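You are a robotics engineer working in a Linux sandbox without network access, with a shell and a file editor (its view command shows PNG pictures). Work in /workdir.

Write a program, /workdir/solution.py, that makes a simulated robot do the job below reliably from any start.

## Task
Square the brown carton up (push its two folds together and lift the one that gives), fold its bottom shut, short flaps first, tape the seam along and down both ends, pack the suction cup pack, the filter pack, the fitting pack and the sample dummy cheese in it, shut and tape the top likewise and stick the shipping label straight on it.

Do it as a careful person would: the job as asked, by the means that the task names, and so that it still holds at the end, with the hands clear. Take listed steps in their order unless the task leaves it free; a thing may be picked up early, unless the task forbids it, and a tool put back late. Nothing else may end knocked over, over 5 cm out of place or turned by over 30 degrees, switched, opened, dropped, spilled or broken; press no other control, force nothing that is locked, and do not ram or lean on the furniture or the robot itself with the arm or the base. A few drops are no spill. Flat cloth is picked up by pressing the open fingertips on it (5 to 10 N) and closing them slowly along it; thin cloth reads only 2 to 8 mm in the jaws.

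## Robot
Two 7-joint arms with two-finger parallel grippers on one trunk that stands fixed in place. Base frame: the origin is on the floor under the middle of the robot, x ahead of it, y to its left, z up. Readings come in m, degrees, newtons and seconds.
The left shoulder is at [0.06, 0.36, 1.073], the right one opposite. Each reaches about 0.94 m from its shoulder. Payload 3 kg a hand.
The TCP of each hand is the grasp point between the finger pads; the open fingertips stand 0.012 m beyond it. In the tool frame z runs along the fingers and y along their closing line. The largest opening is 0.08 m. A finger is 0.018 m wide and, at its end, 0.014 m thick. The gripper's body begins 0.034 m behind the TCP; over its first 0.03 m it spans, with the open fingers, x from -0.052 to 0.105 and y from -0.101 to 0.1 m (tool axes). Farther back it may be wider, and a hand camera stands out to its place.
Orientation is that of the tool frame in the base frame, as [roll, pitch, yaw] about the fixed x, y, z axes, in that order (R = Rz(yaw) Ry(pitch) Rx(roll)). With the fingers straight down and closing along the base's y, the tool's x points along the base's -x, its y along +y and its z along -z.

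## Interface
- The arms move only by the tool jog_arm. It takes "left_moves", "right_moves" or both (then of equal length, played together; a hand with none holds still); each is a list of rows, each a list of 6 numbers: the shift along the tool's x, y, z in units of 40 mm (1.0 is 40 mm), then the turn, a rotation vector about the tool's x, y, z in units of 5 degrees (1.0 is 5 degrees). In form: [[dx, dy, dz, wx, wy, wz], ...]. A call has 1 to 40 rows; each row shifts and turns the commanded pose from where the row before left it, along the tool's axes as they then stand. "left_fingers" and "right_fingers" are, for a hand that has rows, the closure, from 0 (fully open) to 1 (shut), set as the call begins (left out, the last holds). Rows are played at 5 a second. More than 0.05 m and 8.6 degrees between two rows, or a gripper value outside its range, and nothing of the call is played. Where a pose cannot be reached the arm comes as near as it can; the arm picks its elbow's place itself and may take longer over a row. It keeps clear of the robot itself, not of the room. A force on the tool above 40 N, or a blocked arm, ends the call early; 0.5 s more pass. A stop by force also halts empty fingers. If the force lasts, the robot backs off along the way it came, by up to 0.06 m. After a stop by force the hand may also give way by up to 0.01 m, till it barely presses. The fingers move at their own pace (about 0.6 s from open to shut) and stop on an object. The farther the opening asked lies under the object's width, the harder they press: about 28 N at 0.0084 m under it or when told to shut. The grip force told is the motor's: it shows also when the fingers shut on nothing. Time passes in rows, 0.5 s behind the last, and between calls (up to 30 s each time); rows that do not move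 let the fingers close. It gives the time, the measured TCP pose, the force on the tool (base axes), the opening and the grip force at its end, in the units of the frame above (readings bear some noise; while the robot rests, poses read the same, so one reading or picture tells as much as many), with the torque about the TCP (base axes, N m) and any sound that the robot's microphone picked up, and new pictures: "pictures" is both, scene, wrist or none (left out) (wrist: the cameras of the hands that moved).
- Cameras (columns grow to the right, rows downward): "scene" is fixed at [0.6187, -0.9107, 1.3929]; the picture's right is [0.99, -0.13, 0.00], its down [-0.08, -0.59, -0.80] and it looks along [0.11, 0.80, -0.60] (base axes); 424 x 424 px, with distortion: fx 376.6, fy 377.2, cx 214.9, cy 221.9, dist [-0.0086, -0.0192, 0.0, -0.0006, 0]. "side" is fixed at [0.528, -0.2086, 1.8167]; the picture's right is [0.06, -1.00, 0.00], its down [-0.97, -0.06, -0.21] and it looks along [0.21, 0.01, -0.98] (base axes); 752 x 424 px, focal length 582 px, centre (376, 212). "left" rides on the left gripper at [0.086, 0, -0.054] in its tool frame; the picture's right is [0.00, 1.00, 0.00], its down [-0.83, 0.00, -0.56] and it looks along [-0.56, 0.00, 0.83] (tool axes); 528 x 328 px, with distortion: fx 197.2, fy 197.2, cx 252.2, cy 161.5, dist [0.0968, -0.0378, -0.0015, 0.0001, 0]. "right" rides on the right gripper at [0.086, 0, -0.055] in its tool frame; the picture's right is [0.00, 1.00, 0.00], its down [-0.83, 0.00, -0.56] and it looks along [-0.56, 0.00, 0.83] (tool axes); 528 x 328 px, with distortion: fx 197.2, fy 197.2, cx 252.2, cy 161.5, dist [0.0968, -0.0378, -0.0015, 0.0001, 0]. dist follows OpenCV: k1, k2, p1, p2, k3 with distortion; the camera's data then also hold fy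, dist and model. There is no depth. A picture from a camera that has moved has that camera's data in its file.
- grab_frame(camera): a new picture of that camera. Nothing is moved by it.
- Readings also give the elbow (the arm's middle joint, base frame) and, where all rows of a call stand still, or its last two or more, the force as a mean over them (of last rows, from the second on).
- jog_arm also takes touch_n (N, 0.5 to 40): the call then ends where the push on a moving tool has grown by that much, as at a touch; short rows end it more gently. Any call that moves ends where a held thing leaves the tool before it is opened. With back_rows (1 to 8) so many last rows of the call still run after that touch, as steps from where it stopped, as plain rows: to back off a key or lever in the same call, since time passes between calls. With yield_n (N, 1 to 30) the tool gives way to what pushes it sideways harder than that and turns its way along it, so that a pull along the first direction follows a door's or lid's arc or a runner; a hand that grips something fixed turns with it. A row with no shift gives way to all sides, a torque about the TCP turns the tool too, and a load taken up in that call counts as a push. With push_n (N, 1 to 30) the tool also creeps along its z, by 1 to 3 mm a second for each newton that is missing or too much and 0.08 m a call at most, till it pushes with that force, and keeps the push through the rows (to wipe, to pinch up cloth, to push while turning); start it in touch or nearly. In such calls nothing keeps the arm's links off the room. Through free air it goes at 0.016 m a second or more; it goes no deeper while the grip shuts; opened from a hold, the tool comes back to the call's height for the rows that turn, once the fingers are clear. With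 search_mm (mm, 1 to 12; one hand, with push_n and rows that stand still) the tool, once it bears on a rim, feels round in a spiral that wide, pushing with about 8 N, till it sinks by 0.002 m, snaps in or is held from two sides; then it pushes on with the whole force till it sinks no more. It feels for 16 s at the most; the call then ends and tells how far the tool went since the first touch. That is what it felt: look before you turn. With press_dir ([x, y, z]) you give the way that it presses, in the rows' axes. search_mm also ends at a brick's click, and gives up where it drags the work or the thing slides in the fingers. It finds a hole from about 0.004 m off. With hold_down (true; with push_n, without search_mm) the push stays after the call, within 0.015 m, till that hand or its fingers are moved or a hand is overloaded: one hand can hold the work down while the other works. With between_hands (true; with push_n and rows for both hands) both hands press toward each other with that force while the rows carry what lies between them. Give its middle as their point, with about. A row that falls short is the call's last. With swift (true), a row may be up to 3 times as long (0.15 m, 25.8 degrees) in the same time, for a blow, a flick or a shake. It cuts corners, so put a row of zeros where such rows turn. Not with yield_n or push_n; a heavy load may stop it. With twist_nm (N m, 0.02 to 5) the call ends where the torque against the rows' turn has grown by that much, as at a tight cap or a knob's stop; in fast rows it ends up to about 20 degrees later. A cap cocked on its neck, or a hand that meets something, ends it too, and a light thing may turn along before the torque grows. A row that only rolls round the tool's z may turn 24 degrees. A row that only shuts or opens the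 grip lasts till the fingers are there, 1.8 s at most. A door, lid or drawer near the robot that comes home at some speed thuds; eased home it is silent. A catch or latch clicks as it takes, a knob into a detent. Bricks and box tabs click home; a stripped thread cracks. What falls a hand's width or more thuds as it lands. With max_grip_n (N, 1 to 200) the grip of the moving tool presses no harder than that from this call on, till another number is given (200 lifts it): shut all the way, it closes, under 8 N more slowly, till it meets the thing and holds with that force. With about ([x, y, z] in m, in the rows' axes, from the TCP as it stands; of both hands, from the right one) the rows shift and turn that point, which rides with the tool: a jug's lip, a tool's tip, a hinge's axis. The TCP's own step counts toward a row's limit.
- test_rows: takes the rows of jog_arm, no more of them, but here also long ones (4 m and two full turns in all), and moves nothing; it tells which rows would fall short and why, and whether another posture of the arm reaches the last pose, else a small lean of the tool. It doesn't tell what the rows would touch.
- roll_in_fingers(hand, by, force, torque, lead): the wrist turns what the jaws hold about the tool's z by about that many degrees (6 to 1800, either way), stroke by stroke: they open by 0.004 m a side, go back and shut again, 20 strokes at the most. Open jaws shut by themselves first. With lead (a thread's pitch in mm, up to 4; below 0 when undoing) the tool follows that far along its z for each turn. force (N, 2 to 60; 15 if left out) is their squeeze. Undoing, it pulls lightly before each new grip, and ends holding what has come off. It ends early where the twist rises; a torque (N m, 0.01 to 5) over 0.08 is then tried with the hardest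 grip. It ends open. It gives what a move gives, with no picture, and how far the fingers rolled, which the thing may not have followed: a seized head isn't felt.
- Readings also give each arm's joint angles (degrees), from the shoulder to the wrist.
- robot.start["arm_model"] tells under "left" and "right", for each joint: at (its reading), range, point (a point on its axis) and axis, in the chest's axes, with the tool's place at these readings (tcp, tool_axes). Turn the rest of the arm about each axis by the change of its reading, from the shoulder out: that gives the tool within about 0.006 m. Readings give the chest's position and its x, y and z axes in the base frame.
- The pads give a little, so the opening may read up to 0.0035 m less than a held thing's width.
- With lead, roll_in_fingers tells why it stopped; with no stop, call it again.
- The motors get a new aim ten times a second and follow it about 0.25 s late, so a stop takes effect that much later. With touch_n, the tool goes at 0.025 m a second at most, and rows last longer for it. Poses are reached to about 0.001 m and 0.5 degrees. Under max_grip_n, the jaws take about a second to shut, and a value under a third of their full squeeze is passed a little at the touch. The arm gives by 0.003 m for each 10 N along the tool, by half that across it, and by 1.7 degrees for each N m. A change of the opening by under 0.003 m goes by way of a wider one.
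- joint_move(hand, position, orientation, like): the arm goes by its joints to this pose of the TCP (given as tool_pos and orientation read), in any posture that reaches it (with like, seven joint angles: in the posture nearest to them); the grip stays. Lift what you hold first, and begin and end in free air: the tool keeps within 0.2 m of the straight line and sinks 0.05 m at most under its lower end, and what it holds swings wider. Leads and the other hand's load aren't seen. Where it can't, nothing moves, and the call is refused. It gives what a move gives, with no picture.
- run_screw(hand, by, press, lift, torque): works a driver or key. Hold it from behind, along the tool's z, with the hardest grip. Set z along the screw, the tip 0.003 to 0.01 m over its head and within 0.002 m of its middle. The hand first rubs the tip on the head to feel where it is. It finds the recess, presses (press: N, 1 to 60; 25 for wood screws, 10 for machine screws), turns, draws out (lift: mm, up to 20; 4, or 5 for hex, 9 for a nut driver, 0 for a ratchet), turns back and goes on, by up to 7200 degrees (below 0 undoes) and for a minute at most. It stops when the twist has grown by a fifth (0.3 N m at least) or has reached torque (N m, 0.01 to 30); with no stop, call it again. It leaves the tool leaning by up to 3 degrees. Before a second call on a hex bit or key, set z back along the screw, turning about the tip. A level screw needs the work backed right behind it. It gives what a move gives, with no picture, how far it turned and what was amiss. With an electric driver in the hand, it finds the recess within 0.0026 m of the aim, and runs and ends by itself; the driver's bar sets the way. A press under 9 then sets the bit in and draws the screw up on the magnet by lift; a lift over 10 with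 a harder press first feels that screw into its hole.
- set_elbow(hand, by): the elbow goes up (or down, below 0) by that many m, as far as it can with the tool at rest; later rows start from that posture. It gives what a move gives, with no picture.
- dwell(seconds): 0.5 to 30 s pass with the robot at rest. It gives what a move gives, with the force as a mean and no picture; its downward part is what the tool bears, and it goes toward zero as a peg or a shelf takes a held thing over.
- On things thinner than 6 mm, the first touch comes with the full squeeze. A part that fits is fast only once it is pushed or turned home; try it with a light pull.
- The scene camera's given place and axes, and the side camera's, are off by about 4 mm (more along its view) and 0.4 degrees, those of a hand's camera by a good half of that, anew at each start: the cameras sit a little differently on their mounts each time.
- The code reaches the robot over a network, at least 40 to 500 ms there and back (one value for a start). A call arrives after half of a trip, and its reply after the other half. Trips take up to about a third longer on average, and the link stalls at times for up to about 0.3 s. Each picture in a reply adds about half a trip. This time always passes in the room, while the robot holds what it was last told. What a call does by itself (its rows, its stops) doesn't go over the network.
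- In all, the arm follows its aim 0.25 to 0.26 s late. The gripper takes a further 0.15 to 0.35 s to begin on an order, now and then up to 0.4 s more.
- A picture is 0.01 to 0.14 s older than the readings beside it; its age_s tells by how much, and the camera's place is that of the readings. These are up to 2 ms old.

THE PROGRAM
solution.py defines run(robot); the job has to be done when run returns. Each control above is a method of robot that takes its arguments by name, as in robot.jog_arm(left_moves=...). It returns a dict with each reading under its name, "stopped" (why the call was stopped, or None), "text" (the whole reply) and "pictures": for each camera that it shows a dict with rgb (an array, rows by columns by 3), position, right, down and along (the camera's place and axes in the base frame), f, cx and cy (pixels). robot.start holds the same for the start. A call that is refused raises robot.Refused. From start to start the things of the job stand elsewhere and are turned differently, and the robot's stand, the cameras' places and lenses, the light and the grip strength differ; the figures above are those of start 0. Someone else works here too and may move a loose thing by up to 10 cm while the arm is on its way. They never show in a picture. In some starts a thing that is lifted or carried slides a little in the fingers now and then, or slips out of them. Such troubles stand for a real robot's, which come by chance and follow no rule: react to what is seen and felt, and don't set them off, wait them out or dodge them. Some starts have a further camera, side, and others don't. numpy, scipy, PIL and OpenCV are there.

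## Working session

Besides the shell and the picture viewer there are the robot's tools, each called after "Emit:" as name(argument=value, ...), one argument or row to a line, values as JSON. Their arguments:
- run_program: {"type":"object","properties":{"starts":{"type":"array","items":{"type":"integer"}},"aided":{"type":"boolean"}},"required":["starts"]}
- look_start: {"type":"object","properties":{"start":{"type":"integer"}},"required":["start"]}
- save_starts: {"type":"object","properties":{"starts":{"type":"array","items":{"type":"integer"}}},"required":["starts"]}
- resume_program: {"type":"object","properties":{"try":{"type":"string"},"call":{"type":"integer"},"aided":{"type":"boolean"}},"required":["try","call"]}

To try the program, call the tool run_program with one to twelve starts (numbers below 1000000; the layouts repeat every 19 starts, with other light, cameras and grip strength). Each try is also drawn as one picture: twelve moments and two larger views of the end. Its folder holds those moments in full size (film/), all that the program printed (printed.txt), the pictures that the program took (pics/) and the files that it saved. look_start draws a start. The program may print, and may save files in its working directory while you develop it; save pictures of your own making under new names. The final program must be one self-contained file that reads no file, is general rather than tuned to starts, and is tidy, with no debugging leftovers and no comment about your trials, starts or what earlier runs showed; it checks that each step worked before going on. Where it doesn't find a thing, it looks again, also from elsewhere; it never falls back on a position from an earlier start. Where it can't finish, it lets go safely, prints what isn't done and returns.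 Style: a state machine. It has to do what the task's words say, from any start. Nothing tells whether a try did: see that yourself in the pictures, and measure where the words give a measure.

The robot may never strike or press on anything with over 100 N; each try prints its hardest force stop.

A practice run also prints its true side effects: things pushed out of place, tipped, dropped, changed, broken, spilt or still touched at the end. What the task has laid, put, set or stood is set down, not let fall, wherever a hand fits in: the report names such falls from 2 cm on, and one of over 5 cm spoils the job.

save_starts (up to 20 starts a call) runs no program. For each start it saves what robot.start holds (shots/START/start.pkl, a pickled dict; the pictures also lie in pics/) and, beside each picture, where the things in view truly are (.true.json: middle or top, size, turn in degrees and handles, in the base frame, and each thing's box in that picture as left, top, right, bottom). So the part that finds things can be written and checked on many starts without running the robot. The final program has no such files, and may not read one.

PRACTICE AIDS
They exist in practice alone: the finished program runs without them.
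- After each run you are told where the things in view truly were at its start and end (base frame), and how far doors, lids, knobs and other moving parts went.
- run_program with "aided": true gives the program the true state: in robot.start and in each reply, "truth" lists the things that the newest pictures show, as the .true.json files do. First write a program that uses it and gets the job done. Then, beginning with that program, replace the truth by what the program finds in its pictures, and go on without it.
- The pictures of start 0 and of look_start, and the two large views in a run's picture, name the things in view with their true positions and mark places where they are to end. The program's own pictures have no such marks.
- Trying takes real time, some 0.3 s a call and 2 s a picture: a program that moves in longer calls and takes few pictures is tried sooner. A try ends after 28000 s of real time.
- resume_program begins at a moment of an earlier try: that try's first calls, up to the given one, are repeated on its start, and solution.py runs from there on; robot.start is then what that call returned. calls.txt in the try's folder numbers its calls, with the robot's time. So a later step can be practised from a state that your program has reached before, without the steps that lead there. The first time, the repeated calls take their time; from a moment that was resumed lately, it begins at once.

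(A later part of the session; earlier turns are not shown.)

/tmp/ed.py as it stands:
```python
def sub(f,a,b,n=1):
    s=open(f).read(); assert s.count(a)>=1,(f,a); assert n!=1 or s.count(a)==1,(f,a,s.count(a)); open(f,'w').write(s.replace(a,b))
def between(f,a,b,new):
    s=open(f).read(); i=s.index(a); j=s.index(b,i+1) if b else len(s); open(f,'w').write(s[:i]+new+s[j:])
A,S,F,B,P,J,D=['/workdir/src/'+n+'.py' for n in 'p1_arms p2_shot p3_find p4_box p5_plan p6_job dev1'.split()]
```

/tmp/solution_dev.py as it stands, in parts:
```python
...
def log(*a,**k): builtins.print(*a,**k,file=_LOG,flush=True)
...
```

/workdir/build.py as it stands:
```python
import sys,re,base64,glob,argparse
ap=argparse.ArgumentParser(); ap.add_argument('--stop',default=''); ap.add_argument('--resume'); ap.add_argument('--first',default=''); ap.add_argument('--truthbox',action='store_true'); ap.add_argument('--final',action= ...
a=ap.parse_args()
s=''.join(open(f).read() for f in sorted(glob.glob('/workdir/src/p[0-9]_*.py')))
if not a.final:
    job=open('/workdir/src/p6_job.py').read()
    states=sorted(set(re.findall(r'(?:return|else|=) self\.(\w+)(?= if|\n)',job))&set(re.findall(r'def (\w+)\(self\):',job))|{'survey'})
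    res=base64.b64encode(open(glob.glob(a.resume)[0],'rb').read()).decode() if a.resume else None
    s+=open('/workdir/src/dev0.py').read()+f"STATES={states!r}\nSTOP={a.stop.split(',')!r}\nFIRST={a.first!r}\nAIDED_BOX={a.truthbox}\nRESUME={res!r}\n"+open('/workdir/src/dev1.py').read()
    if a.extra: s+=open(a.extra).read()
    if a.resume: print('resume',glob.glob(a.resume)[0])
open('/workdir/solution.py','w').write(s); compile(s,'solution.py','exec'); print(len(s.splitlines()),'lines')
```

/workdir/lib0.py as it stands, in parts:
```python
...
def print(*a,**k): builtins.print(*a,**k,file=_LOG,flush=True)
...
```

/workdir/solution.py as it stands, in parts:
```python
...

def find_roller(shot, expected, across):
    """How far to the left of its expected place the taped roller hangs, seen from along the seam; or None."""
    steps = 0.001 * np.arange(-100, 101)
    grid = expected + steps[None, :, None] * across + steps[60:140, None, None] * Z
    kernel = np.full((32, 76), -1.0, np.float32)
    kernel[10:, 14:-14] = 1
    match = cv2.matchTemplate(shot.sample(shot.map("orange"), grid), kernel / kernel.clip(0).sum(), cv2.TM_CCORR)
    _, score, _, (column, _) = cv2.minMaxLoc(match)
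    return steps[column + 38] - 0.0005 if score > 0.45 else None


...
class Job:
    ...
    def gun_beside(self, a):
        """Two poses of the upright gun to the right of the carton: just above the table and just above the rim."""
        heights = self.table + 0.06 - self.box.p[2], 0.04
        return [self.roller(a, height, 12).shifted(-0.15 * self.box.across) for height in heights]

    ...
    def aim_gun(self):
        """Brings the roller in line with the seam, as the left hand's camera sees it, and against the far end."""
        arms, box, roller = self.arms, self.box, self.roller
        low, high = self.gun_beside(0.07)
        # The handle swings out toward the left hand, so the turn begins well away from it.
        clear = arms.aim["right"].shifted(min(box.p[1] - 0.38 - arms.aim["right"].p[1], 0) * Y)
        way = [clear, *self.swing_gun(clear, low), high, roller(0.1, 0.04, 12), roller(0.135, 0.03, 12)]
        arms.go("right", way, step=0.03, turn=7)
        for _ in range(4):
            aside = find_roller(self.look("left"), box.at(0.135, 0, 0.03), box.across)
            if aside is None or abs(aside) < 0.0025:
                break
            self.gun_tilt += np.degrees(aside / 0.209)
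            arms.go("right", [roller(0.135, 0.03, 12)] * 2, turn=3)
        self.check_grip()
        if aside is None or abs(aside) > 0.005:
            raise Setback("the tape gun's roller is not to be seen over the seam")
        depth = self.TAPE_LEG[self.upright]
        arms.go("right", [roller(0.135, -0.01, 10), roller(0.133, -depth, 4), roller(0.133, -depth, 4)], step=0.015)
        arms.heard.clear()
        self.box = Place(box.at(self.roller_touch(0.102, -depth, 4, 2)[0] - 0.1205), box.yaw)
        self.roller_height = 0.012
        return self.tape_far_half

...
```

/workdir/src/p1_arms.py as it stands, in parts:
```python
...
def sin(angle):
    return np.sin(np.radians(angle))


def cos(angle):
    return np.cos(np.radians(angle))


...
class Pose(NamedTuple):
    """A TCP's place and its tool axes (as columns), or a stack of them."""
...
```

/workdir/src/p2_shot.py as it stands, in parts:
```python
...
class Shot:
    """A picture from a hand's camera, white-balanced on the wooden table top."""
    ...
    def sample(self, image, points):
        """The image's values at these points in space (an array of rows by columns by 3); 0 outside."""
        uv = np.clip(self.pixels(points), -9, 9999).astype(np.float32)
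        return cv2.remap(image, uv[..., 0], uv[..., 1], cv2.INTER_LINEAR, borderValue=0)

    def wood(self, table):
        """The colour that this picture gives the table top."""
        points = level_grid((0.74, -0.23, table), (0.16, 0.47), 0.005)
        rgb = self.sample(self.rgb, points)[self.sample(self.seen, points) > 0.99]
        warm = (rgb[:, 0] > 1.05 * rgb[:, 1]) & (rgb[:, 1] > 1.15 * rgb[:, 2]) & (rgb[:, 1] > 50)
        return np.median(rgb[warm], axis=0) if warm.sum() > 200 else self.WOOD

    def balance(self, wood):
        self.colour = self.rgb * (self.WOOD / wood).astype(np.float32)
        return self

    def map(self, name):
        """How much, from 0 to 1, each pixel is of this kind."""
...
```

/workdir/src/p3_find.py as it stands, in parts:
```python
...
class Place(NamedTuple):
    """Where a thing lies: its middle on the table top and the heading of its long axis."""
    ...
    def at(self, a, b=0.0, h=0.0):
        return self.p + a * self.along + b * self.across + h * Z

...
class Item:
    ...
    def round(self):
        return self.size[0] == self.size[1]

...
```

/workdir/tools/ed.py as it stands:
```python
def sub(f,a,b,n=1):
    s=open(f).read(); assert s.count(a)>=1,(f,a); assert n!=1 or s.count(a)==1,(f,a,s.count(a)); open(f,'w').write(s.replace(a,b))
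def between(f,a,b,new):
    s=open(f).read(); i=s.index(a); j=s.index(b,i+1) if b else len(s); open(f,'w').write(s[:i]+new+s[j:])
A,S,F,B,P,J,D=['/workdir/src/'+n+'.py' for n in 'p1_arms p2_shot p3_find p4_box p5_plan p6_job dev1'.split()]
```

View /workdir/v/a.png

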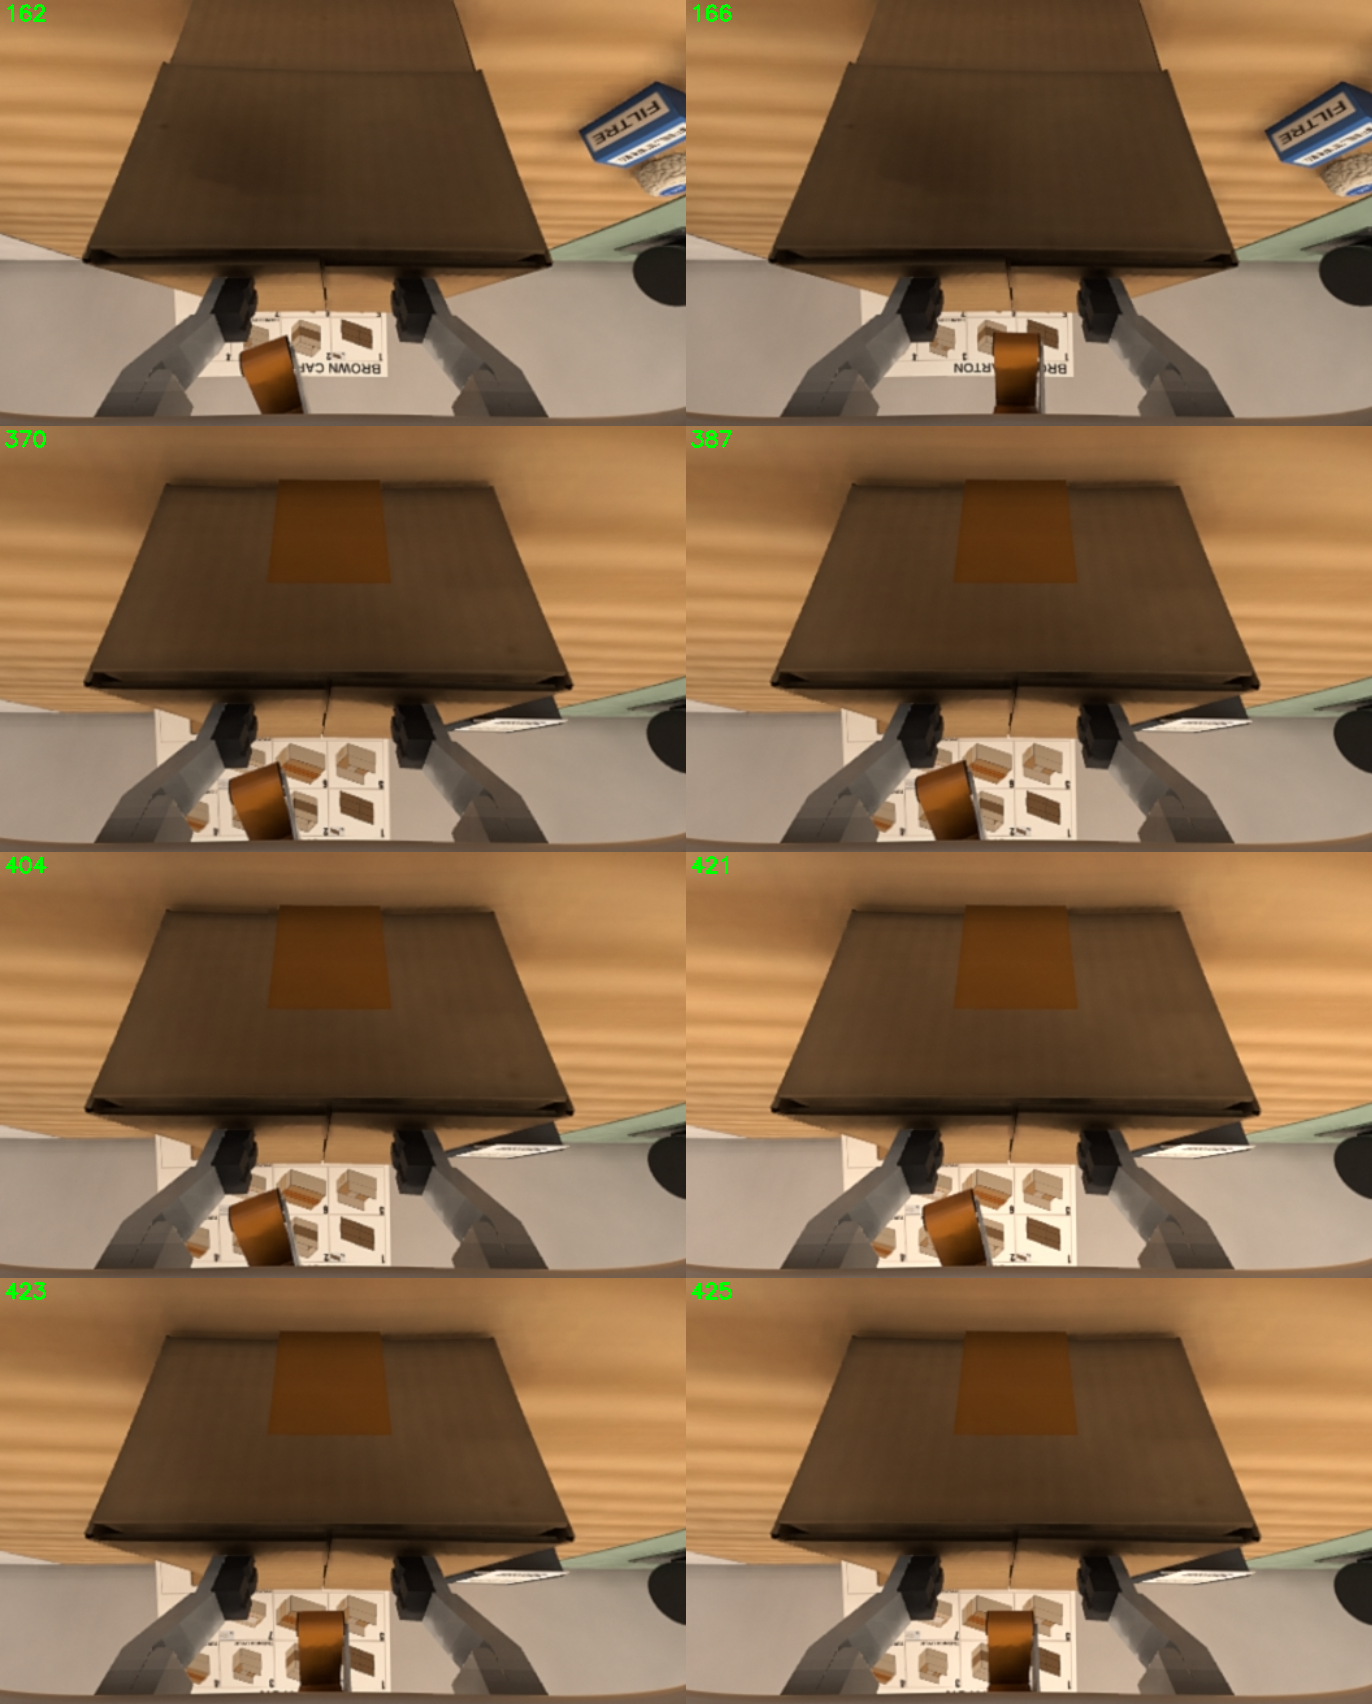

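```bash
cd /workdir; cat /tmp/gt.py; sed -n 105,140p src/p2_shot.py; grep -n "def look(" -A16 src/p6_job.py; grep -n "shot_" -B6 -A6 src/dev1.py | head -60; grep -n "look left \['aim_gun" runs/099_start255/log.txt runs/099_start247/log.txt | head; grep -n "0.209" src/p*.py
```

```text
import os,sys
os.chdir('/tmp')
src=''.join(open(f'/workdir/src/{f}.py').read() for f in ('p1_arms','p2_shot','p3_find','p4_box','p5_plan','p6_job','dev0'))
exec(src)
import zlib,glob
d1=open('/workdir/src/dev1.py').read(); exec(d1[d1.index('def dec'):d1.index('def run')])
class R: start=pickle.load(open('/workdir/shots/0/start.pkl','rb'))
def job_at(f):
    n,call,d,aim=pickle.loads(zlib.decompress(open(f,'rb').read())); job=Job(R); job.__dict__.update({k:dec(v,job) for k,v in d.items()}); return job
        return np.median(rgb[warm], axis=0) if warm.sum() > 200 else self.WOOD

    def balance(self, wood):
        self.colour = self.rgb * (self.WOOD / wood).astype(np.float32)
        return self

    def map(self, name):
        """How much, from 0 to 1, each pixel is of this kind."""
        if name not in self._maps:
            logs = np.log(cv2.GaussianBlur(self.colour, (0, 0), 0.5) + 4)
            grey = logs.mean(axis=2)
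            if name in self.TINTS:
                red, blue, spread = self.TINTS[name]
                stray = np.hypot(logs[..., 0] - logs[..., 1] - red, logs[..., 2] - logs[..., 1] - blue)
                kind = np.exp(-(stray / spread) ** 4) * np.clip((grey - np.log(22)) / 0.5, 0, 1)
            elif name == "white":
                kind = self.map("plain") * np.clip((np.exp(grey) - 70) / 90, 0, 1)
            elif name == "black":
                kind = np.clip((110 - np.exp(logs[..., 0])) / 40, 0, 1) * (1 - self.map("wood"))
            else:
                around = cv2.morphologyEx(grey, cv2.MORPH_CLOSE, np.ones((9, 9), np.uint8))
                on_card = np.clip(3 * cv2.blur(self.map("wood"), (17, 17)) - 1.2, 0, 1)
                kind = np.clip((around - grey - 0.06) / 0.4, 0, 1) * on_card
            self._maps[name] = (kind * self.seen).astype(np.float32)
        return self._maps[name]

231:    def look(self, hand):
232-        """A picture from a hand's camera. The first one, with the fingers open, also calibrates it."""
233-        picture, tool = self.robot.grab_frame(camera=hand)["pictures"][hand], self.arms.pose(hand)
234-        if hand not in self.mount:
235-            self.mount[hand] = Shot(picture, tool).find_mount(Shot(self.robot.start["pictures"][hand], tool))
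236-            self.wood[hand] = Shot(picture, tool).wood(self.table)
237-        return Shot(picture, tool, self.mount[hand]).balance(self.wood[hand])
238-
239-    def look_from(self, hand, x, y, z=1.07, way=X):
240-        pose = self.arms.within_reach(hand, pointing(np.array([x, y, z]), way, 105))
241-        self.travel(**{hand: pose, hand[0] + "f": 0})
242-        return self.look(hand)
243-
244-    def search(self, name, find, views, shots=()):
245-        """What find sees in these pictures, or else from one of these views (hand, x, y)."""
246-        found = find(shots) if shots else None
247-        for hand, x, y in views:
src/p6_job.py:750:            self.gun_tilt += np.degrees(aside / 0.209)
```

```bash
cd /workdir; grep -n "shot_" -B8 -A6 src/dev*.py | head -50; grep -n "aim_gun" runs/099_start247/log.txt | cut -c1-150 | head -12; ls runs/099_start247 | grep -i "left\|aim_gun"; grep -c "" /dev/null; grep -l "roller is not to be seen" runs/*/printed.txt
```

```text
src/dev0.py-24-            if name=='grab_frame':
src/dev0.py-25-                p=dict(o['pictures'][k['camera']]); p['truth']=s.fresh if o.get('truth') else {}
src/dev0.py-26-                p['rgb']=cv2.imencode('.png',np.ascontiguousarray(p['rgb']))[1]
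src/dev0.py-27-                p['caller']=[f.name for f in traceback.extract_stack()[-6:-1]]
src/dev0.py-28-                h=k['camera']
src/dev0.py-29-                if h in HANDS and getattr(s,'job',None):
src/dev0.py-30-                    p['tool']=tuple(s.job.arms.pose(h)); p['extra']={'box':s.job.box and tuple(s.job.box),'state':s.state}
src/dev0.py-31-                    if h in s.job.mount: p['mount']=s.job.mount[h]; p['wood']=s.job.wood[h]
src/dev0.py:32:                pickle.dump(p,open('shot_%03d_%s.pkl'%(s.n+BASE,k['camera']),'wb'))
src/dev0.py-33-                log('#',s.n+BASE,'look',k['camera'],p['caller'][-3:-1]); return o
src/dev0.py-34-            if 'time' not in o: return o
src/dev0.py-35-            hs=[h for h in HANDS if h+'_moves' in k or k.get('hand')==h] or HANDS
src/dev0.py-36-            who=[f for f in traceback.extract_stack()[:-1] if f.name not in ('move','go','grip','press','swing_to','call')][-1]
src/dev0.py-37-            out=f"# {s.n+BASE} {who.name}:{who.lineno} t={o['time']:.0f}"
src/dev0.py-38-            for h in hs:
168:STATE aim_gun call 124 t=344 17:23:13 LF 15.1
169:# 125 aim_gun:1941 t=351 R[0.826 -0.208 1.154] F[-0.1 -0.3 -4.3] w0.0217 g41 q[-20 43 36 62 27 68 81]
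170:# 126 look left ['g', 'aim_gun']
172:# 127 aim_gun:1947 t=354 R[0.825 -0.208 1.154] F[0.6 0.4 -3.7] w0.0217 g41 q[-26 48 43 62 38 71 74]
173:# 128 look left ['g', 'aim_gun']
175:# 129 aim_gun:1947 t=355 R[0.826 -0.208 1.153] F[-0.1 -0.5 -3.3] w0.0217 g42 q[-26 49 43 62 39 72 73]
176:# 130 look left ['g', 'aim_gun']
178:# 131 aim_gun:1952 t=358 R[0.853 -0.208 1.075] F[0.2 -1.2 -4.1] w0.0217 g42 q[-18 63 39 45 35 78 80]
406:STATE aim_gun_top call 299 t=803 17:28:27 LF 14.6
407:# 300 aim_gun:1941 t=810 R[0.826 -0.213 1.079] F[0.6 0.2 -3.9] w0.0221 g41 q[-19 42 32 73 33 60 74]
408:# 301 look left ['g', 'aim_gun']
410:# 302 aim_gun:1947 t=813 R[0.826 -0.213 1.079] F[-0.4 -0.9 -3.2] w0.0221 g41 q[-25 48 38 70 43 66 66]
shot_005_left.pkl
shot_013_left.pkl
shot_015_left.pkl
shot_025_left.pkl
shot_027_left.pkl
shot_034_left.pkl
shot_126_left.pkl
shot_128_left.pkl
shot_130_left.pkl
shot_240_left.pkl
shot_250_left.pkl
shot_301_left.pkl
shot_303_left.pkl
shot_305_left.pkl
shot_362_left.pkl
state_102_fold_left_flap.pkl
state_124_aim_gun.pkl
state_277_fold_left_flap_top.pkl
state_299_aim_gun_top.pkl
0
runs/081_start200/printed.txt
runs/102_start266/printed.txt
```

```bash
cd /workdir; cat > /tmp/rl.py <<'E'
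exec(open('/tmp/gt.py').read())
import re,json
P=builtins.print
cases=[]
for d in sorted(glob.glob('/workdir/runs/0[7-9]*_start*')):
    if not os.path.exists(d+'/log.txt'): continue
    for m in re.finditer(r"# (\d+) look left \[[^\]]*'aim_gun'",open(d+'/log.txt').read()):
        f=d+'/shot_%03d_left.pkl'%int(m[1])
        if not os.path.exists(f): continue
        p=pickle.load(open(f,'rb'))
        cases.append((f[14:],p))
def shot_of(p):
    p=dict(p); p['rgb']=cv2.imdecode(p['rgb'],1)
    return Shot(p,Pose(*p['tool']),p['mount']).balance(p['wood']),Place(*p['extra']['box'])
def final_shot(k):
    d='/workdir/runs/102_start266/pics/'
    def load(k):
        p=json.load(open(d+k+'.json')); p['rgb']=cv2.imread(d+k+'.png')[...,::-1]
        R=np.array([p[a] for a in('right','down','along')]).T@Shot.AXES
        return Shot(p,Pose(np.array(p['position'])-R@Shot.PLACE,R))
    first=sorted(os.path.basename(f)[:-5] for f in glob.glob(d+'*_left.json'))
    first=[f for f in first if not f.startswith('000')][0]
    return load(k+'_left').balance(load(first).wood(.74)),Place(np.array([.701,-.214,.838]),-.5)
def old(shot,e,across):
    steps=0.001*np.arange(-100,101)
    grid=e+steps[None,:,None]*across+steps[60:140,None,None]*Z
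    kernel=np.full((32,76),-1.0,np.float32); kernel[10:,14:-14]=1
    im=shot.sample(shot.map('orange'),grid)
    _,s,_,(c,r)=cv2.minMaxLoc(cv2.matchTemplate(im,kernel/kernel.clip(0).sum(),cv2.TM_CCORR))
    return s,steps[c+38]-.0005,im,shot.sample(shot.colour,grid)
def new(shot,e,across):
    steps=0.001*np.arange(-120,121); sw=steps[None,:,None]/.209
    grid=e+.209*Z+(.209-steps[80:160,None,None])*(np.sin(sw)*across-np.cos(sw)*Z)
    kernel=np.full((32,76),-1.0,np.float32); kernel[10:,14:-14]=1
    im=shot.sample(shot.map('orange'),grid)
    M=cv2.matchTemplate(im,kernel/kernel.clip(0).sum(),cv2.TM_CCORR)
    _,s,_,(c,r)=cv2.minMaxLoc(M); M[:,max(c-45,0):c+45]=0
    return s,steps[c+38]-.0005,im,shot.sample(shot.colour,grid),M.max()
out=[];tiles=[]
for n,p in cases+[(k,None) for k in('370','387','404','421','423','425')]:
    shot,box=shot_of(p) if p else final_shot(n)
    a=old(shot,box.at(.135,0,.03),box.across); b=new(shot,box.at(.135,0,.03),box.across)
    out.append((a[0],a[1],b[0],b[1],b[4],n,np.hstack([b[3],np.dstack([b[2]*255]*3)])[::-1]))
P(len(out))
for o in out[-6:]: P(np.round(o[:5],4),o[5])
A=np.array([o[:5] for o in out[:-6]])
P('old',np.percentile(A[:,0],[0,1,5,50]).round(2),'new',np.percentile(A[:,2],[0,1,5,50]).round(2),'second',np.percentile(A[:,4],[50,99,100]).round(2))
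P('aside',np.percentile(A[:,3],[0,1,10,50,99,100]).round(4))
c=abs(A[:,1])<.008; P('diff near middle',np.percentile((A[:,3]-A[:,1])[c],[0,5,50,95,100]).round(4))
out.sort(key=lambda o:o[2])
for o in out[:14]: P(np.round(o[:5],4),o[5])
cv2.imwrite('/workdir/v/a.png',np.hstack([np.vstack([o[6] for o in out[i:i+7]]) for i in(0,7)]).clip(0,255).astype(np.uint8)[...,::-1])
E
rm -f v/a.png; time python3 - < /tmp/rl.py
```

```text
330
[ 0.3684 -0.0625  0.739  -0.0755  0.087 ] 370
[ 0.3515 -0.0625  0.7195 -0.0755  0.0844] 387
[ 0.3431 -0.0625  0.7568 -0.0775  0.0933] 404
[ 0.513  -0.0625  0.7077 -0.0695  0.04  ] 421
[ 0.8535 -0.0075  0.8467 -0.0075  0.0001] 423
[ 0.8638 -0.0045  0.8583 -0.0035  0.0021] 425
old [0.35 0.5  0.53 0.8 ] new [0.65 0.67 0.69 0.81] second [0.   0.14 0.16]
aside [-0.0805 -0.0743 -0.0705 -0.0045  0.0073  0.0125]
diff near middle [-0.001  -0.0005  0.      0.001   0.001 ]
[ 0.5297 -0.0625  0.6537 -0.0695  0.0395] 081_start210/shot_314_left.pkl
[ 0.5812 -0.0625  0.6646 -0.0715  0.0812] 072_start168/shot_306_left.pkl
[ 0.5618 -0.0615  0.6671 -0.0675  0.0771] 081_start208/shot_277_left.pkl
[ 0.5435 -0.0615  0.6715 -0.0705  0.    ] 095_start224/shot_277_left.pkl
[ 0.528  -0.0625  0.6729 -0.0715  0.    ] 099_start253/shot_312_left.pkl
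[ 0.6177 -0.0625  0.6735 -0.0715  0.1075] 099_start259/shot_291_left.pkl
[ 0.6032 -0.0625  0.674  -0.0705  0.0001] 074_start180/shot_168_left.pkl
[ 0.5676 -0.0625  0.6751 -0.0715  0.0741] 095_start232/shot_467_left.pkl
[ 0.5066 -0.0625  0.6762 -0.0745  0.    ] 099_start253/shot_122_left.pkl
[ 0.5227 -0.0625  0.6792 -0.0715  0.    ] 081_start208/shot_116_left.pkl
[ 0.6642 -0.0095  0.6811 -0.0095  0.0317] 076_start193/shot_315_left.pkl
[ 0.5886 -0.0605  0.6824 -0.0675  0.    ] 099_start259/shot_116_left.pkl
[ 0.5324 -0.0625  0.6827 -0.0725  0.    ] 081_start199/shot_088_left.pkl
[ 0.5205 -0.0625  0.6828 -0.0685  0.0592] 099_start248/shot_303_left.pkl
real	0m6.837s
user	0m6.263s
sys	0m0.362s
```

View /workdir/v/a.png

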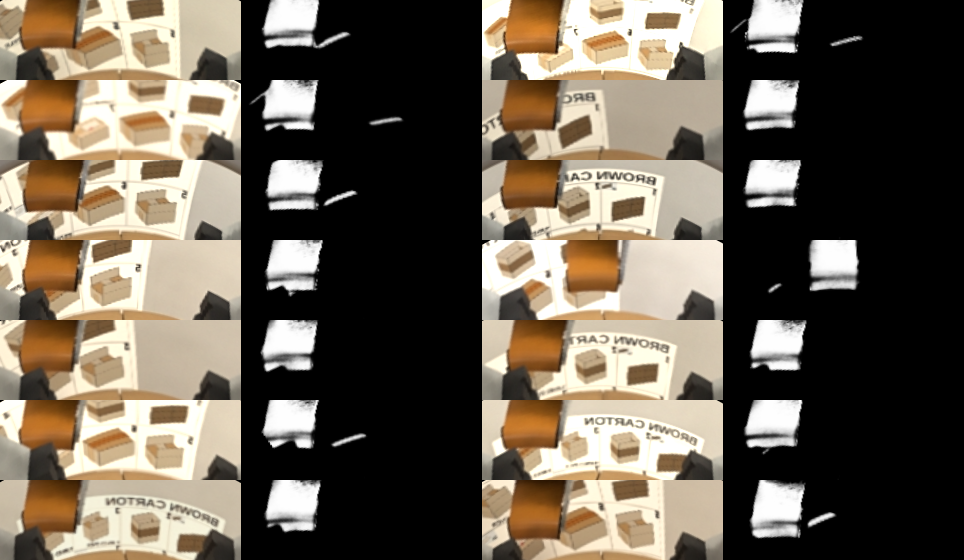

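```bash
cd /workdir; python3 - <<'E'
exec(open('/tmp/ed.py').read())
between(F,'def find_roller(','    kernel = np.full((32, 76)','''def find_roller(shot, expected, across, radius):
    """How far the taped roller has swung to the left of its expected place, on an arc of this radius; or None."""
    steps = 0.001 * np.arange(-140, 141)
    swings, radii = steps[None, :, None] / radius, radius - steps[100:180, None, None]
    grid = expected + radius * Z + radii * (np.sin(swings) * across - np.cos(swings) * Z)
''')
sub(J,'''        arms, box, roller = self.arms, self.box, self.roller
        low, high = self.gun_beside(0.07)''','''        arms, box, roller, radius = self.arms, self.box, self.roller, 0.209
        low, high = self.gun_beside(0.07)''')
sub(J,'box.at(0.135, 0, 0.03), box.across)','box.at(0.135, 0, 0.03), box.across, radius)')
sub(J,'np.degrees(aside / 0.209)','np.degrees(aside / radius)')
E
grep -n "find_roller" src/*.py; awk 'length>120' src/p*.py
python3 - <<'E'
s=open('/tmp/rl.py').read()
s=s[:s.index('out=[];tiles=[]')]+'''
d=[]
for n,p in cases+[(k,None) for k in('370','387','404','421','423','425')]:
    shot,box=shot_of(p) if p else final_shot(n)
    d.append(find_roller(shot,box.at(.135,0,.03),box.across,.209)-new(shot,box.at(.135,0,.03),box.across)[1])
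P(len(d),np.abs(d).max())
'''
exec(s)
E
cd /workdir; python3 build.py --final; echo; python3 - < /tmp/lint.py; cp solution.py solution_103.py; cp -r src src_bak_103; diff solution.py solution_102.py; python3 -c "import solution; print('ok')"
```

```text
src/dev1.py:32:_orig_roller=find_roller
src/dev1.py:33:def find_roller(*a):
src/p3_find.py:304:def find_roller(shot, expected, across, radius):
src/p6_job.py:747:            aside = find_roller(self.look("left"), box.at(0.135, 0, 0.03), box.across, radius)
330 0.0
2365 lines

noattr Item find_tumbled
unused glimpsed shot
unused glimpsed points
noattr Cheese upright
noattr Cheese pattern
noattr Pack upright
noattr Pack upright
717,721c717,720
< def find_roller(shot, expected, across, radius):
<     """How far the taped roller has swung to the left of its expected place, on an arc of this radius; or None."""
<     steps = 0.001 * np.arange(-140, 141)
<     swings, radii = steps[None, :, None] / radius, radius - steps[100:180, None, None]
<     grid = expected + radius * Z + radii * (np.sin(swings) * across - np.cos(swings) * Z)
---
> def find_roller(shot, expected, across):
>     """How far to the left of its expected place the taped roller hangs, seen from along the seam; or None."""
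>     steps = 0.001 * np.arange(-100, 101)
>     grid = expected + steps[None, :, None] * across + steps[60:140, None, None] * Z
1940c1939
<         arms, box, roller, radius = self.arms, self.box, self.roller, 0.209
---
>         arms, box, roller = self.arms, self.box, self.roller
1947c1946
<             aside = find_roller(self.look("left"), box.at(0.135, 0, 0.03), box.across, radius)
---
>             aside = find_roller(self.look("left"), box.at(0.135, 0, 0.03), box.across)
1950c1949
<             self.gun_tilt += np.degrees(aside / radius)
---
>             self.gun_tilt += np.degrees(aside / 0.209)
ok
```

Emit:
run_program(
  starts=[271,272,273,274,275,276,277,278,279,280,281,282],
)

```text
start 271: the program ran to its end; ended at 1105 s after 450 calls; force stops 0; side effects: none; picture: runs/103_start271/film.png
truly, at the start (base frame, m): brown carton middle [0.792, -0.293, 0.742], turned -117.0 degrees; suction cup pack middle [0.705, -0.095, 0.758], turned 110.0 degrees; brown carton inside top [0.754, -0.274, 0.818], turned -117.0 degrees; filter pack middle [0.836, -0.098, 0.76], turned -46.0 degrees; fitting pack middle [0.708, 0.104, 0.754], turned 67.0 degrees; sample dummy cheese middle [0.659, 0.009, 0.758], turned -37.0 degrees; shipping label middle [0.825, 0.05, 0.815], turned -64.0 degrees; brown carton back bottom flap middle [0.648, -0.389, 0.751], turned to 0.0 degrees (shut 90.0, open 0.0); brown carton right bottom flap middle [0.638, -0.417, 0.744], turned to -0.0 degrees (shut 90.0, open 0.0); brown carton front bottom flap middle [0.715, -0.255, 0.742], turned to 0.0 degrees (shut 90.0, open 0.0); brown carton left bottom flap middle [0.732, -0.229, 0.748], turned to 0.0 degrees (shut 90.0, open 0.0); brown carton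 back wall middle [0.725, -0.427, 0.751], turned to 178.0 degrees (shut 90.0, open 0.0); label feeder middle [0.849, 0.061, 0.777], turned -64.0 degrees; brown carton left wall middle [0.806, -0.266, 0.748], turned to 2.0 degrees (shut 90.0, open 0.0)
truly, at the end (base frame, m): brown carton middle [0.695, -0.294, 0.79], turned 180.0 degrees; suction cup pack middle [0.742, -0.215, 0.765], turned -1.0 degrees; brown carton inside top [0.695, -0.217, 0.748], turned 180.0 degrees; filter pack middle [0.657, -0.215, 0.767], turned 0.0 degrees; fitting pack middle [0.653, -0.219, 0.801], turned -180.0 degrees; sample dummy cheese middle [0.728, -0.214, 0.801], turned 16.0 degrees; shipping label middle [0.688, -0.246, 0.84], turned -89.0 degrees; label feeder middle [0.849, 0.061, 0.777], turned -64.0 degrees; blue tape gun middle [0.836, -0.698, 0.769], turned -2.0 degrees; brown carton front top flap middle [0.695, -0.256, 0.838], turned to 90.1 degrees (shut 90.0, open 0.0); brown carton back wall middle [0.691, -0.14, 0.79], turned to 91.7 degrees (shut 90.0, open 0.0); brown carton back top flap middle [0.691, -0.178, 0.838], turned to 90.1 degrees (shut 90.0, open 0.0)
truly, parts that move: brown carton back bottom flap turns from 90 (shut) to 0 (open) degrees: 0 at the start, -107.7 to 90.3 on the way, 90 at the end; brown carton right bottom flap turns from 90 (shut) to 0 (open) degrees: -0 at the start, -1.9 to 108.6 on the way, 89.7 at the end; brown carton front bottom flap turns from 90 (shut) to 0 (open) degrees: 0 at the start, -108.4 to 90.3 on the way, 90 at the end; brown carton left bottom flap turns from 90 (shut) to 0 (open) degrees: 0 at the start, -5.4 to 108.7 on the way, 89.7 at the end; brown carton back wall turns from 90 (shut) to 0 (open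) degrees: 178 at the start, 45.5 to 178 on the way, 91.7 at the end; brown carton left wall turns from 90 (shut) to 0 (open) degrees: 2 at the start, 2 to 134.5 on the way, 88.3 at the end; brown carton back top flap turns from 90 (shut) to 0 (open) degrees: 0 at the start, -107.7 to 90.3 on the way, 90.1 at the end; brown carton left top flap turns from 90 (shut) to 0 (open) degrees: 0 at the start, 0 to 98.9 on the way, 89.8 at the end
clear_room: a hand met something on its way in
The job is done.

start 272: the program ran to its end; ended at 1051 s after 425 calls; force stops 0; side effects: none; picture: runs/103_start272/film.png
truly, at the start (base frame, m): brown carton middle [0.665, -0.257, 0.742], turned -95.0 degrees; suction cup pack middle [0.634, -0.067, 0.758], turned 103.0 degrees; brown carton inside top [0.623, -0.254, 0.818], turned -95.0 degrees; filter pack middle [0.664, 0.062, 0.76], turned -31.0 degrees; fitting pack middle [0.847, 0.071, 0.754], turned 32.0 degrees; sample dummy cheese middle [0.689, 0.159, 0.758], turned 175.0 degrees; shipping label middle [0.824, -0.052, 0.815], turned -95.0 degrees; brown carton back bottom flap middle [0.566, -0.399, 0.751], turned to 0.0 degrees (shut 90.0, open 0.0); brown carton back wall middle [0.653, -0.407, 0.751], turned to 178.0 degrees (shut 90.0, open 0.0); brown carton front bottom flap middle [0.579, -0.25, 0.742], turned to 0.0 degrees (shut 90.0, open 0.0); brown carton left bottom flap middle [0.585, -0.22, 0.748], turned to 0.0 degrees (shut 90.0, open 0.0); brown carton left wall middle [0.668, -0.227, 0.748], turned to 2.0 degrees (shut 90.0, open 0.0); brown carton back top flap middle [0.739, -0.414, 0.751], turned to 0.0 degrees (shut 90.0, open 0.0); brown carton front top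 flap middle [0.751, -0.265, 0.742], turned to 0.0 degrees (shut 90.0, open 0.0); brown carton left top flap middle [0.75, -0.234, 0.748], turned to 0.0 degrees (shut 90.0, open 0.0); label feeder middle [0.85, -0.054, 0.777], turned -95.0 degrees
truly, at the end (base frame, m): brown carton middle [0.69, -0.329, 0.79], turned 179.0 degrees; suction cup pack middle [0.738, -0.25, 0.765], turned 179.0 degrees; brown carton inside top [0.691, -0.252, 0.748], turned 179.0 degrees; filter pack middle [0.647, -0.251, 0.767], turned 0.0 degrees; fitting pack middle [0.645, -0.251, 0.801], turned 180.0 degrees; sample dummy cheese middle [0.728, -0.251, 0.801], turned 143.0 degrees; shipping label middle [0.68, -0.283, 0.84], turned -91.0 degrees; blue tape gun middle [0.802, -0.738, 0.769], turned 2.0 degrees; brown carton front top flap middle [0.691, -0.29, 0.838], turned to 90.1 degrees (shut 90.0, open 0.0); label feeder middle [0.85, -0.051, 0.777], turned -97.0 degrees
truly, parts that move: brown carton back bottom flap turns from 90 (shut) to 0 (open) degrees: 0 at the start, -108 to 90.3 on the way, 90 at the end; brown carton back wall turns from 90 (shut) to 0 (open) degrees: 178 at the start, 45 to 178 on the way, 92.2 at the end; brown carton front bottom flap turns from 90 (shut) to 0 (open) degrees: 0 at the start, -107.8 to 90.3 on the way, 90 at the end; brown carton left bottom flap turns from 90 (shut) to 0 (open) degrees: 0 at the start, -6.4 to 107.8 on the way, 89.7 at the end; brown carton left wall turns from 90 (shut) to 0 (open) degrees: 2 at the start, 2 to 135 on the way, 87.8 at the end; brown carton back top flap turns from 90 (shut) to 0 (open) degrees: 0 at the start, -107.8 to 90.3 on the way, 90.1 at the end; brown carton front top flap turns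 from 90 (shut) to 0 (open) degrees: 0 at the start, -110 to 90.3 on the way, 90.1 at the end; brown carton left top flap turns from 90 (shut) to 0 (open) degrees: 0 at the start, 0 to 98.8 on the way, 89.8 at the end
pack: stopped in row 8 (left hand): the held thing left the tool; the commanded pose is now the measured one
pack: stopped in row 7 (right hand): the held thing left the tool; the commanded pose is now the measured one
The job is done.

start 273: the program ran to its end; ended at 918 s after 376 calls; force stops 0; side effects: none; picture: runs/103_start273/film.png
truly, at the start (base frame, m): brown carton middle [0.704, -0.206, 0.742], turned -58.0 degrees; suction cup pack middle [0.599, 0.213, 0.758], turned 96.0 degrees; brown carton inside top [0.668, -0.229, 0.818], turned -58.0 degrees; filter pack middle [0.658, -0.037, 0.76], turned 18.0 degrees; fitting pack middle [0.664, 0.086, 0.754], turned -16.0 degrees; sample dummy cheese middle [0.765, 0.033, 0.758], turned 11.0 degrees; shipping label middle [0.894, 0.16, 0.815], turned -115.0 degrees; brown carton left bottom flap middle [0.618, -0.225, 0.748], turned to 0.0 degrees (shut 90.0, open 0.0); brown carton front bottom flap middle [0.631, -0.252, 0.742], turned to 0.0 degrees (shut 90.0, open 0.0); brown carton left wall middle [0.688, -0.181, 0.748], turned to 2.0 degrees (shut 90.0, open 0.0); brown carton back bottom flap middle [0.711, -0.379, 0.751], turned to 0.0 degrees (shut 90.0, open 0.0); brown carton back wall middle [0.784, -0.333, 0.751], turned to 178.0 degrees (shut 90.0, open 0.0); brown carton left top flap middle [0.757, -0.137, 0.748], turned to 0.0 degrees (shut 90.0, open 0.0); brown carton front top flap middle [0.777, -0.16, 0.742], turned to 0.0 degrees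 (shut 90.0, open 0.0); brown carton back top flap middle [0.857, -0.287, 0.751], turned to 0.0 degrees (shut 90.0, open 0.0)
truly, at the end (base frame, m): brown carton middle [0.7, -0.286, 0.79], turned 179.0 degrees; suction cup pack middle [0.749, -0.215, 0.765], turned -2.0 degrees; brown carton inside top [0.702, -0.21, 0.748], turned 179.0 degrees; filter pack middle [0.658, -0.208, 0.767], turned 179.0 degrees; fitting pack middle [0.656, -0.208, 0.801], turned 0.0 degrees; sample dummy cheese middle [0.738, -0.209, 0.801], turned 64.0 degrees; shipping label middle [0.693, -0.241, 0.84], turned -92.0 degrees; blue tape gun middle [0.761, -0.589, 0.769], turned 0.0 degrees; label feeder middle [0.917, 0.149, 0.777], turned -115.0 degrees; brown carton front top flap middle [0.701, -0.248, 0.838], turned to 90.1 degrees (shut 90.0, open 0.0); brown carton back top flap middle [0.696, -0.171, 0.838], turned to 90.0 degrees (shut 90.0, open 0.0); brown carton back wall middle [0.697, -0.133, 0.79], turned to 92.4 degrees (shut 90.0, open 0.0)
truly, parts that move: brown carton left bottom flap turns from 90 (shut) to 0 (open) degrees: 0 at the start, -6 to 110.2 on the way, 89.7 at the end; brown carton front bottom flap turns from 90 (shut) to 0 (open) degrees: 0 at the start, -110.6 to 90.3 on the way, 90 at the end; brown carton left wall turns from 90 (shut) to 0 (open) degrees: 2 at the start, 2 to 133.3 on the way, 87.6 at the end; brown carton back bottom flap turns from 90 (shut) to 0 (open) degrees: 0 at the start, -109 to 90.3 on the way, 90 at the end; brown carton back wall turns from 90 (shut) to 0 (open) degrees: 178 at the start, 46.7 to 178 on the way, 92.4 at the end; brown carton left top flap turns from 90 (shut) to 0 (open) degrees: 0 at the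 start, 0 to 96.5 on the way, 89.8 at the end; brown carton front top flap turns from 90 (shut) to 0 (open) degrees: 0 at the start, -108.4 to 90.3 on the way, 90.1 at the end; brown carton back top flap turns from 90 (shut) to 0 (open) degrees: 0 at the start, -111 to 90.3 on the way, 90 at the end
The job is done.

start 274: the program ran to its end; ended at 975 s after 403 calls; force stops 0; side effects: none; picture: runs/103_start274/film.png
truly, at the start (base frame, m): suction cup pack middle [0.64, 0.188, 0.758], turned -123.0 degrees; brown carton inside top [0.631, -0.287, 0.818], turned -52.0 degrees; filter pack middle [0.684, 0.031, 0.76], turned 83.0 degrees; fitting pack middle [0.778, 0.197, 0.754], turned 148.0 degrees; sample dummy cheese middle [0.794, -0.097, 0.758], turned 168.0 degrees; shipping label middle [0.852, 0.049, 0.815], turned -98.0 degrees; brown carton left bottom flap middle [0.581, -0.288, 0.748], turned to 0.0 degrees (shut 90.0, open 0.0); brown carton front bottom flap middle [0.596, -0.314, 0.742], turned to 0.0 degrees (shut 90.0, open 0.0); brown carton left wall middle [0.646, -0.237, 0.748], turned to 2.0 degrees (shut 90.0, open 0.0); brown carton back bottom flap middle [0.688, -0.433, 0.751], turned to 0.0 degrees (shut 90.0, open 0.0); brown carton back wall middle [0.756, -0.38, 0.751], turned to 178.0 degrees (shut 90.0, open 0.0); brown carton left top flap middle [0.712, -0.187, 0.748], turned to 0.0 degrees (shut 90.0, open 0.0); brown carton front top flap middle [0.733, -0.209, 0.742], turned to 0.0 degrees (shut 90.0, open 0.0); brown carton back top flap middle [0.825, -0.327, 0.751], turned to 0.0 degrees (shut 90.0, open 0.0)
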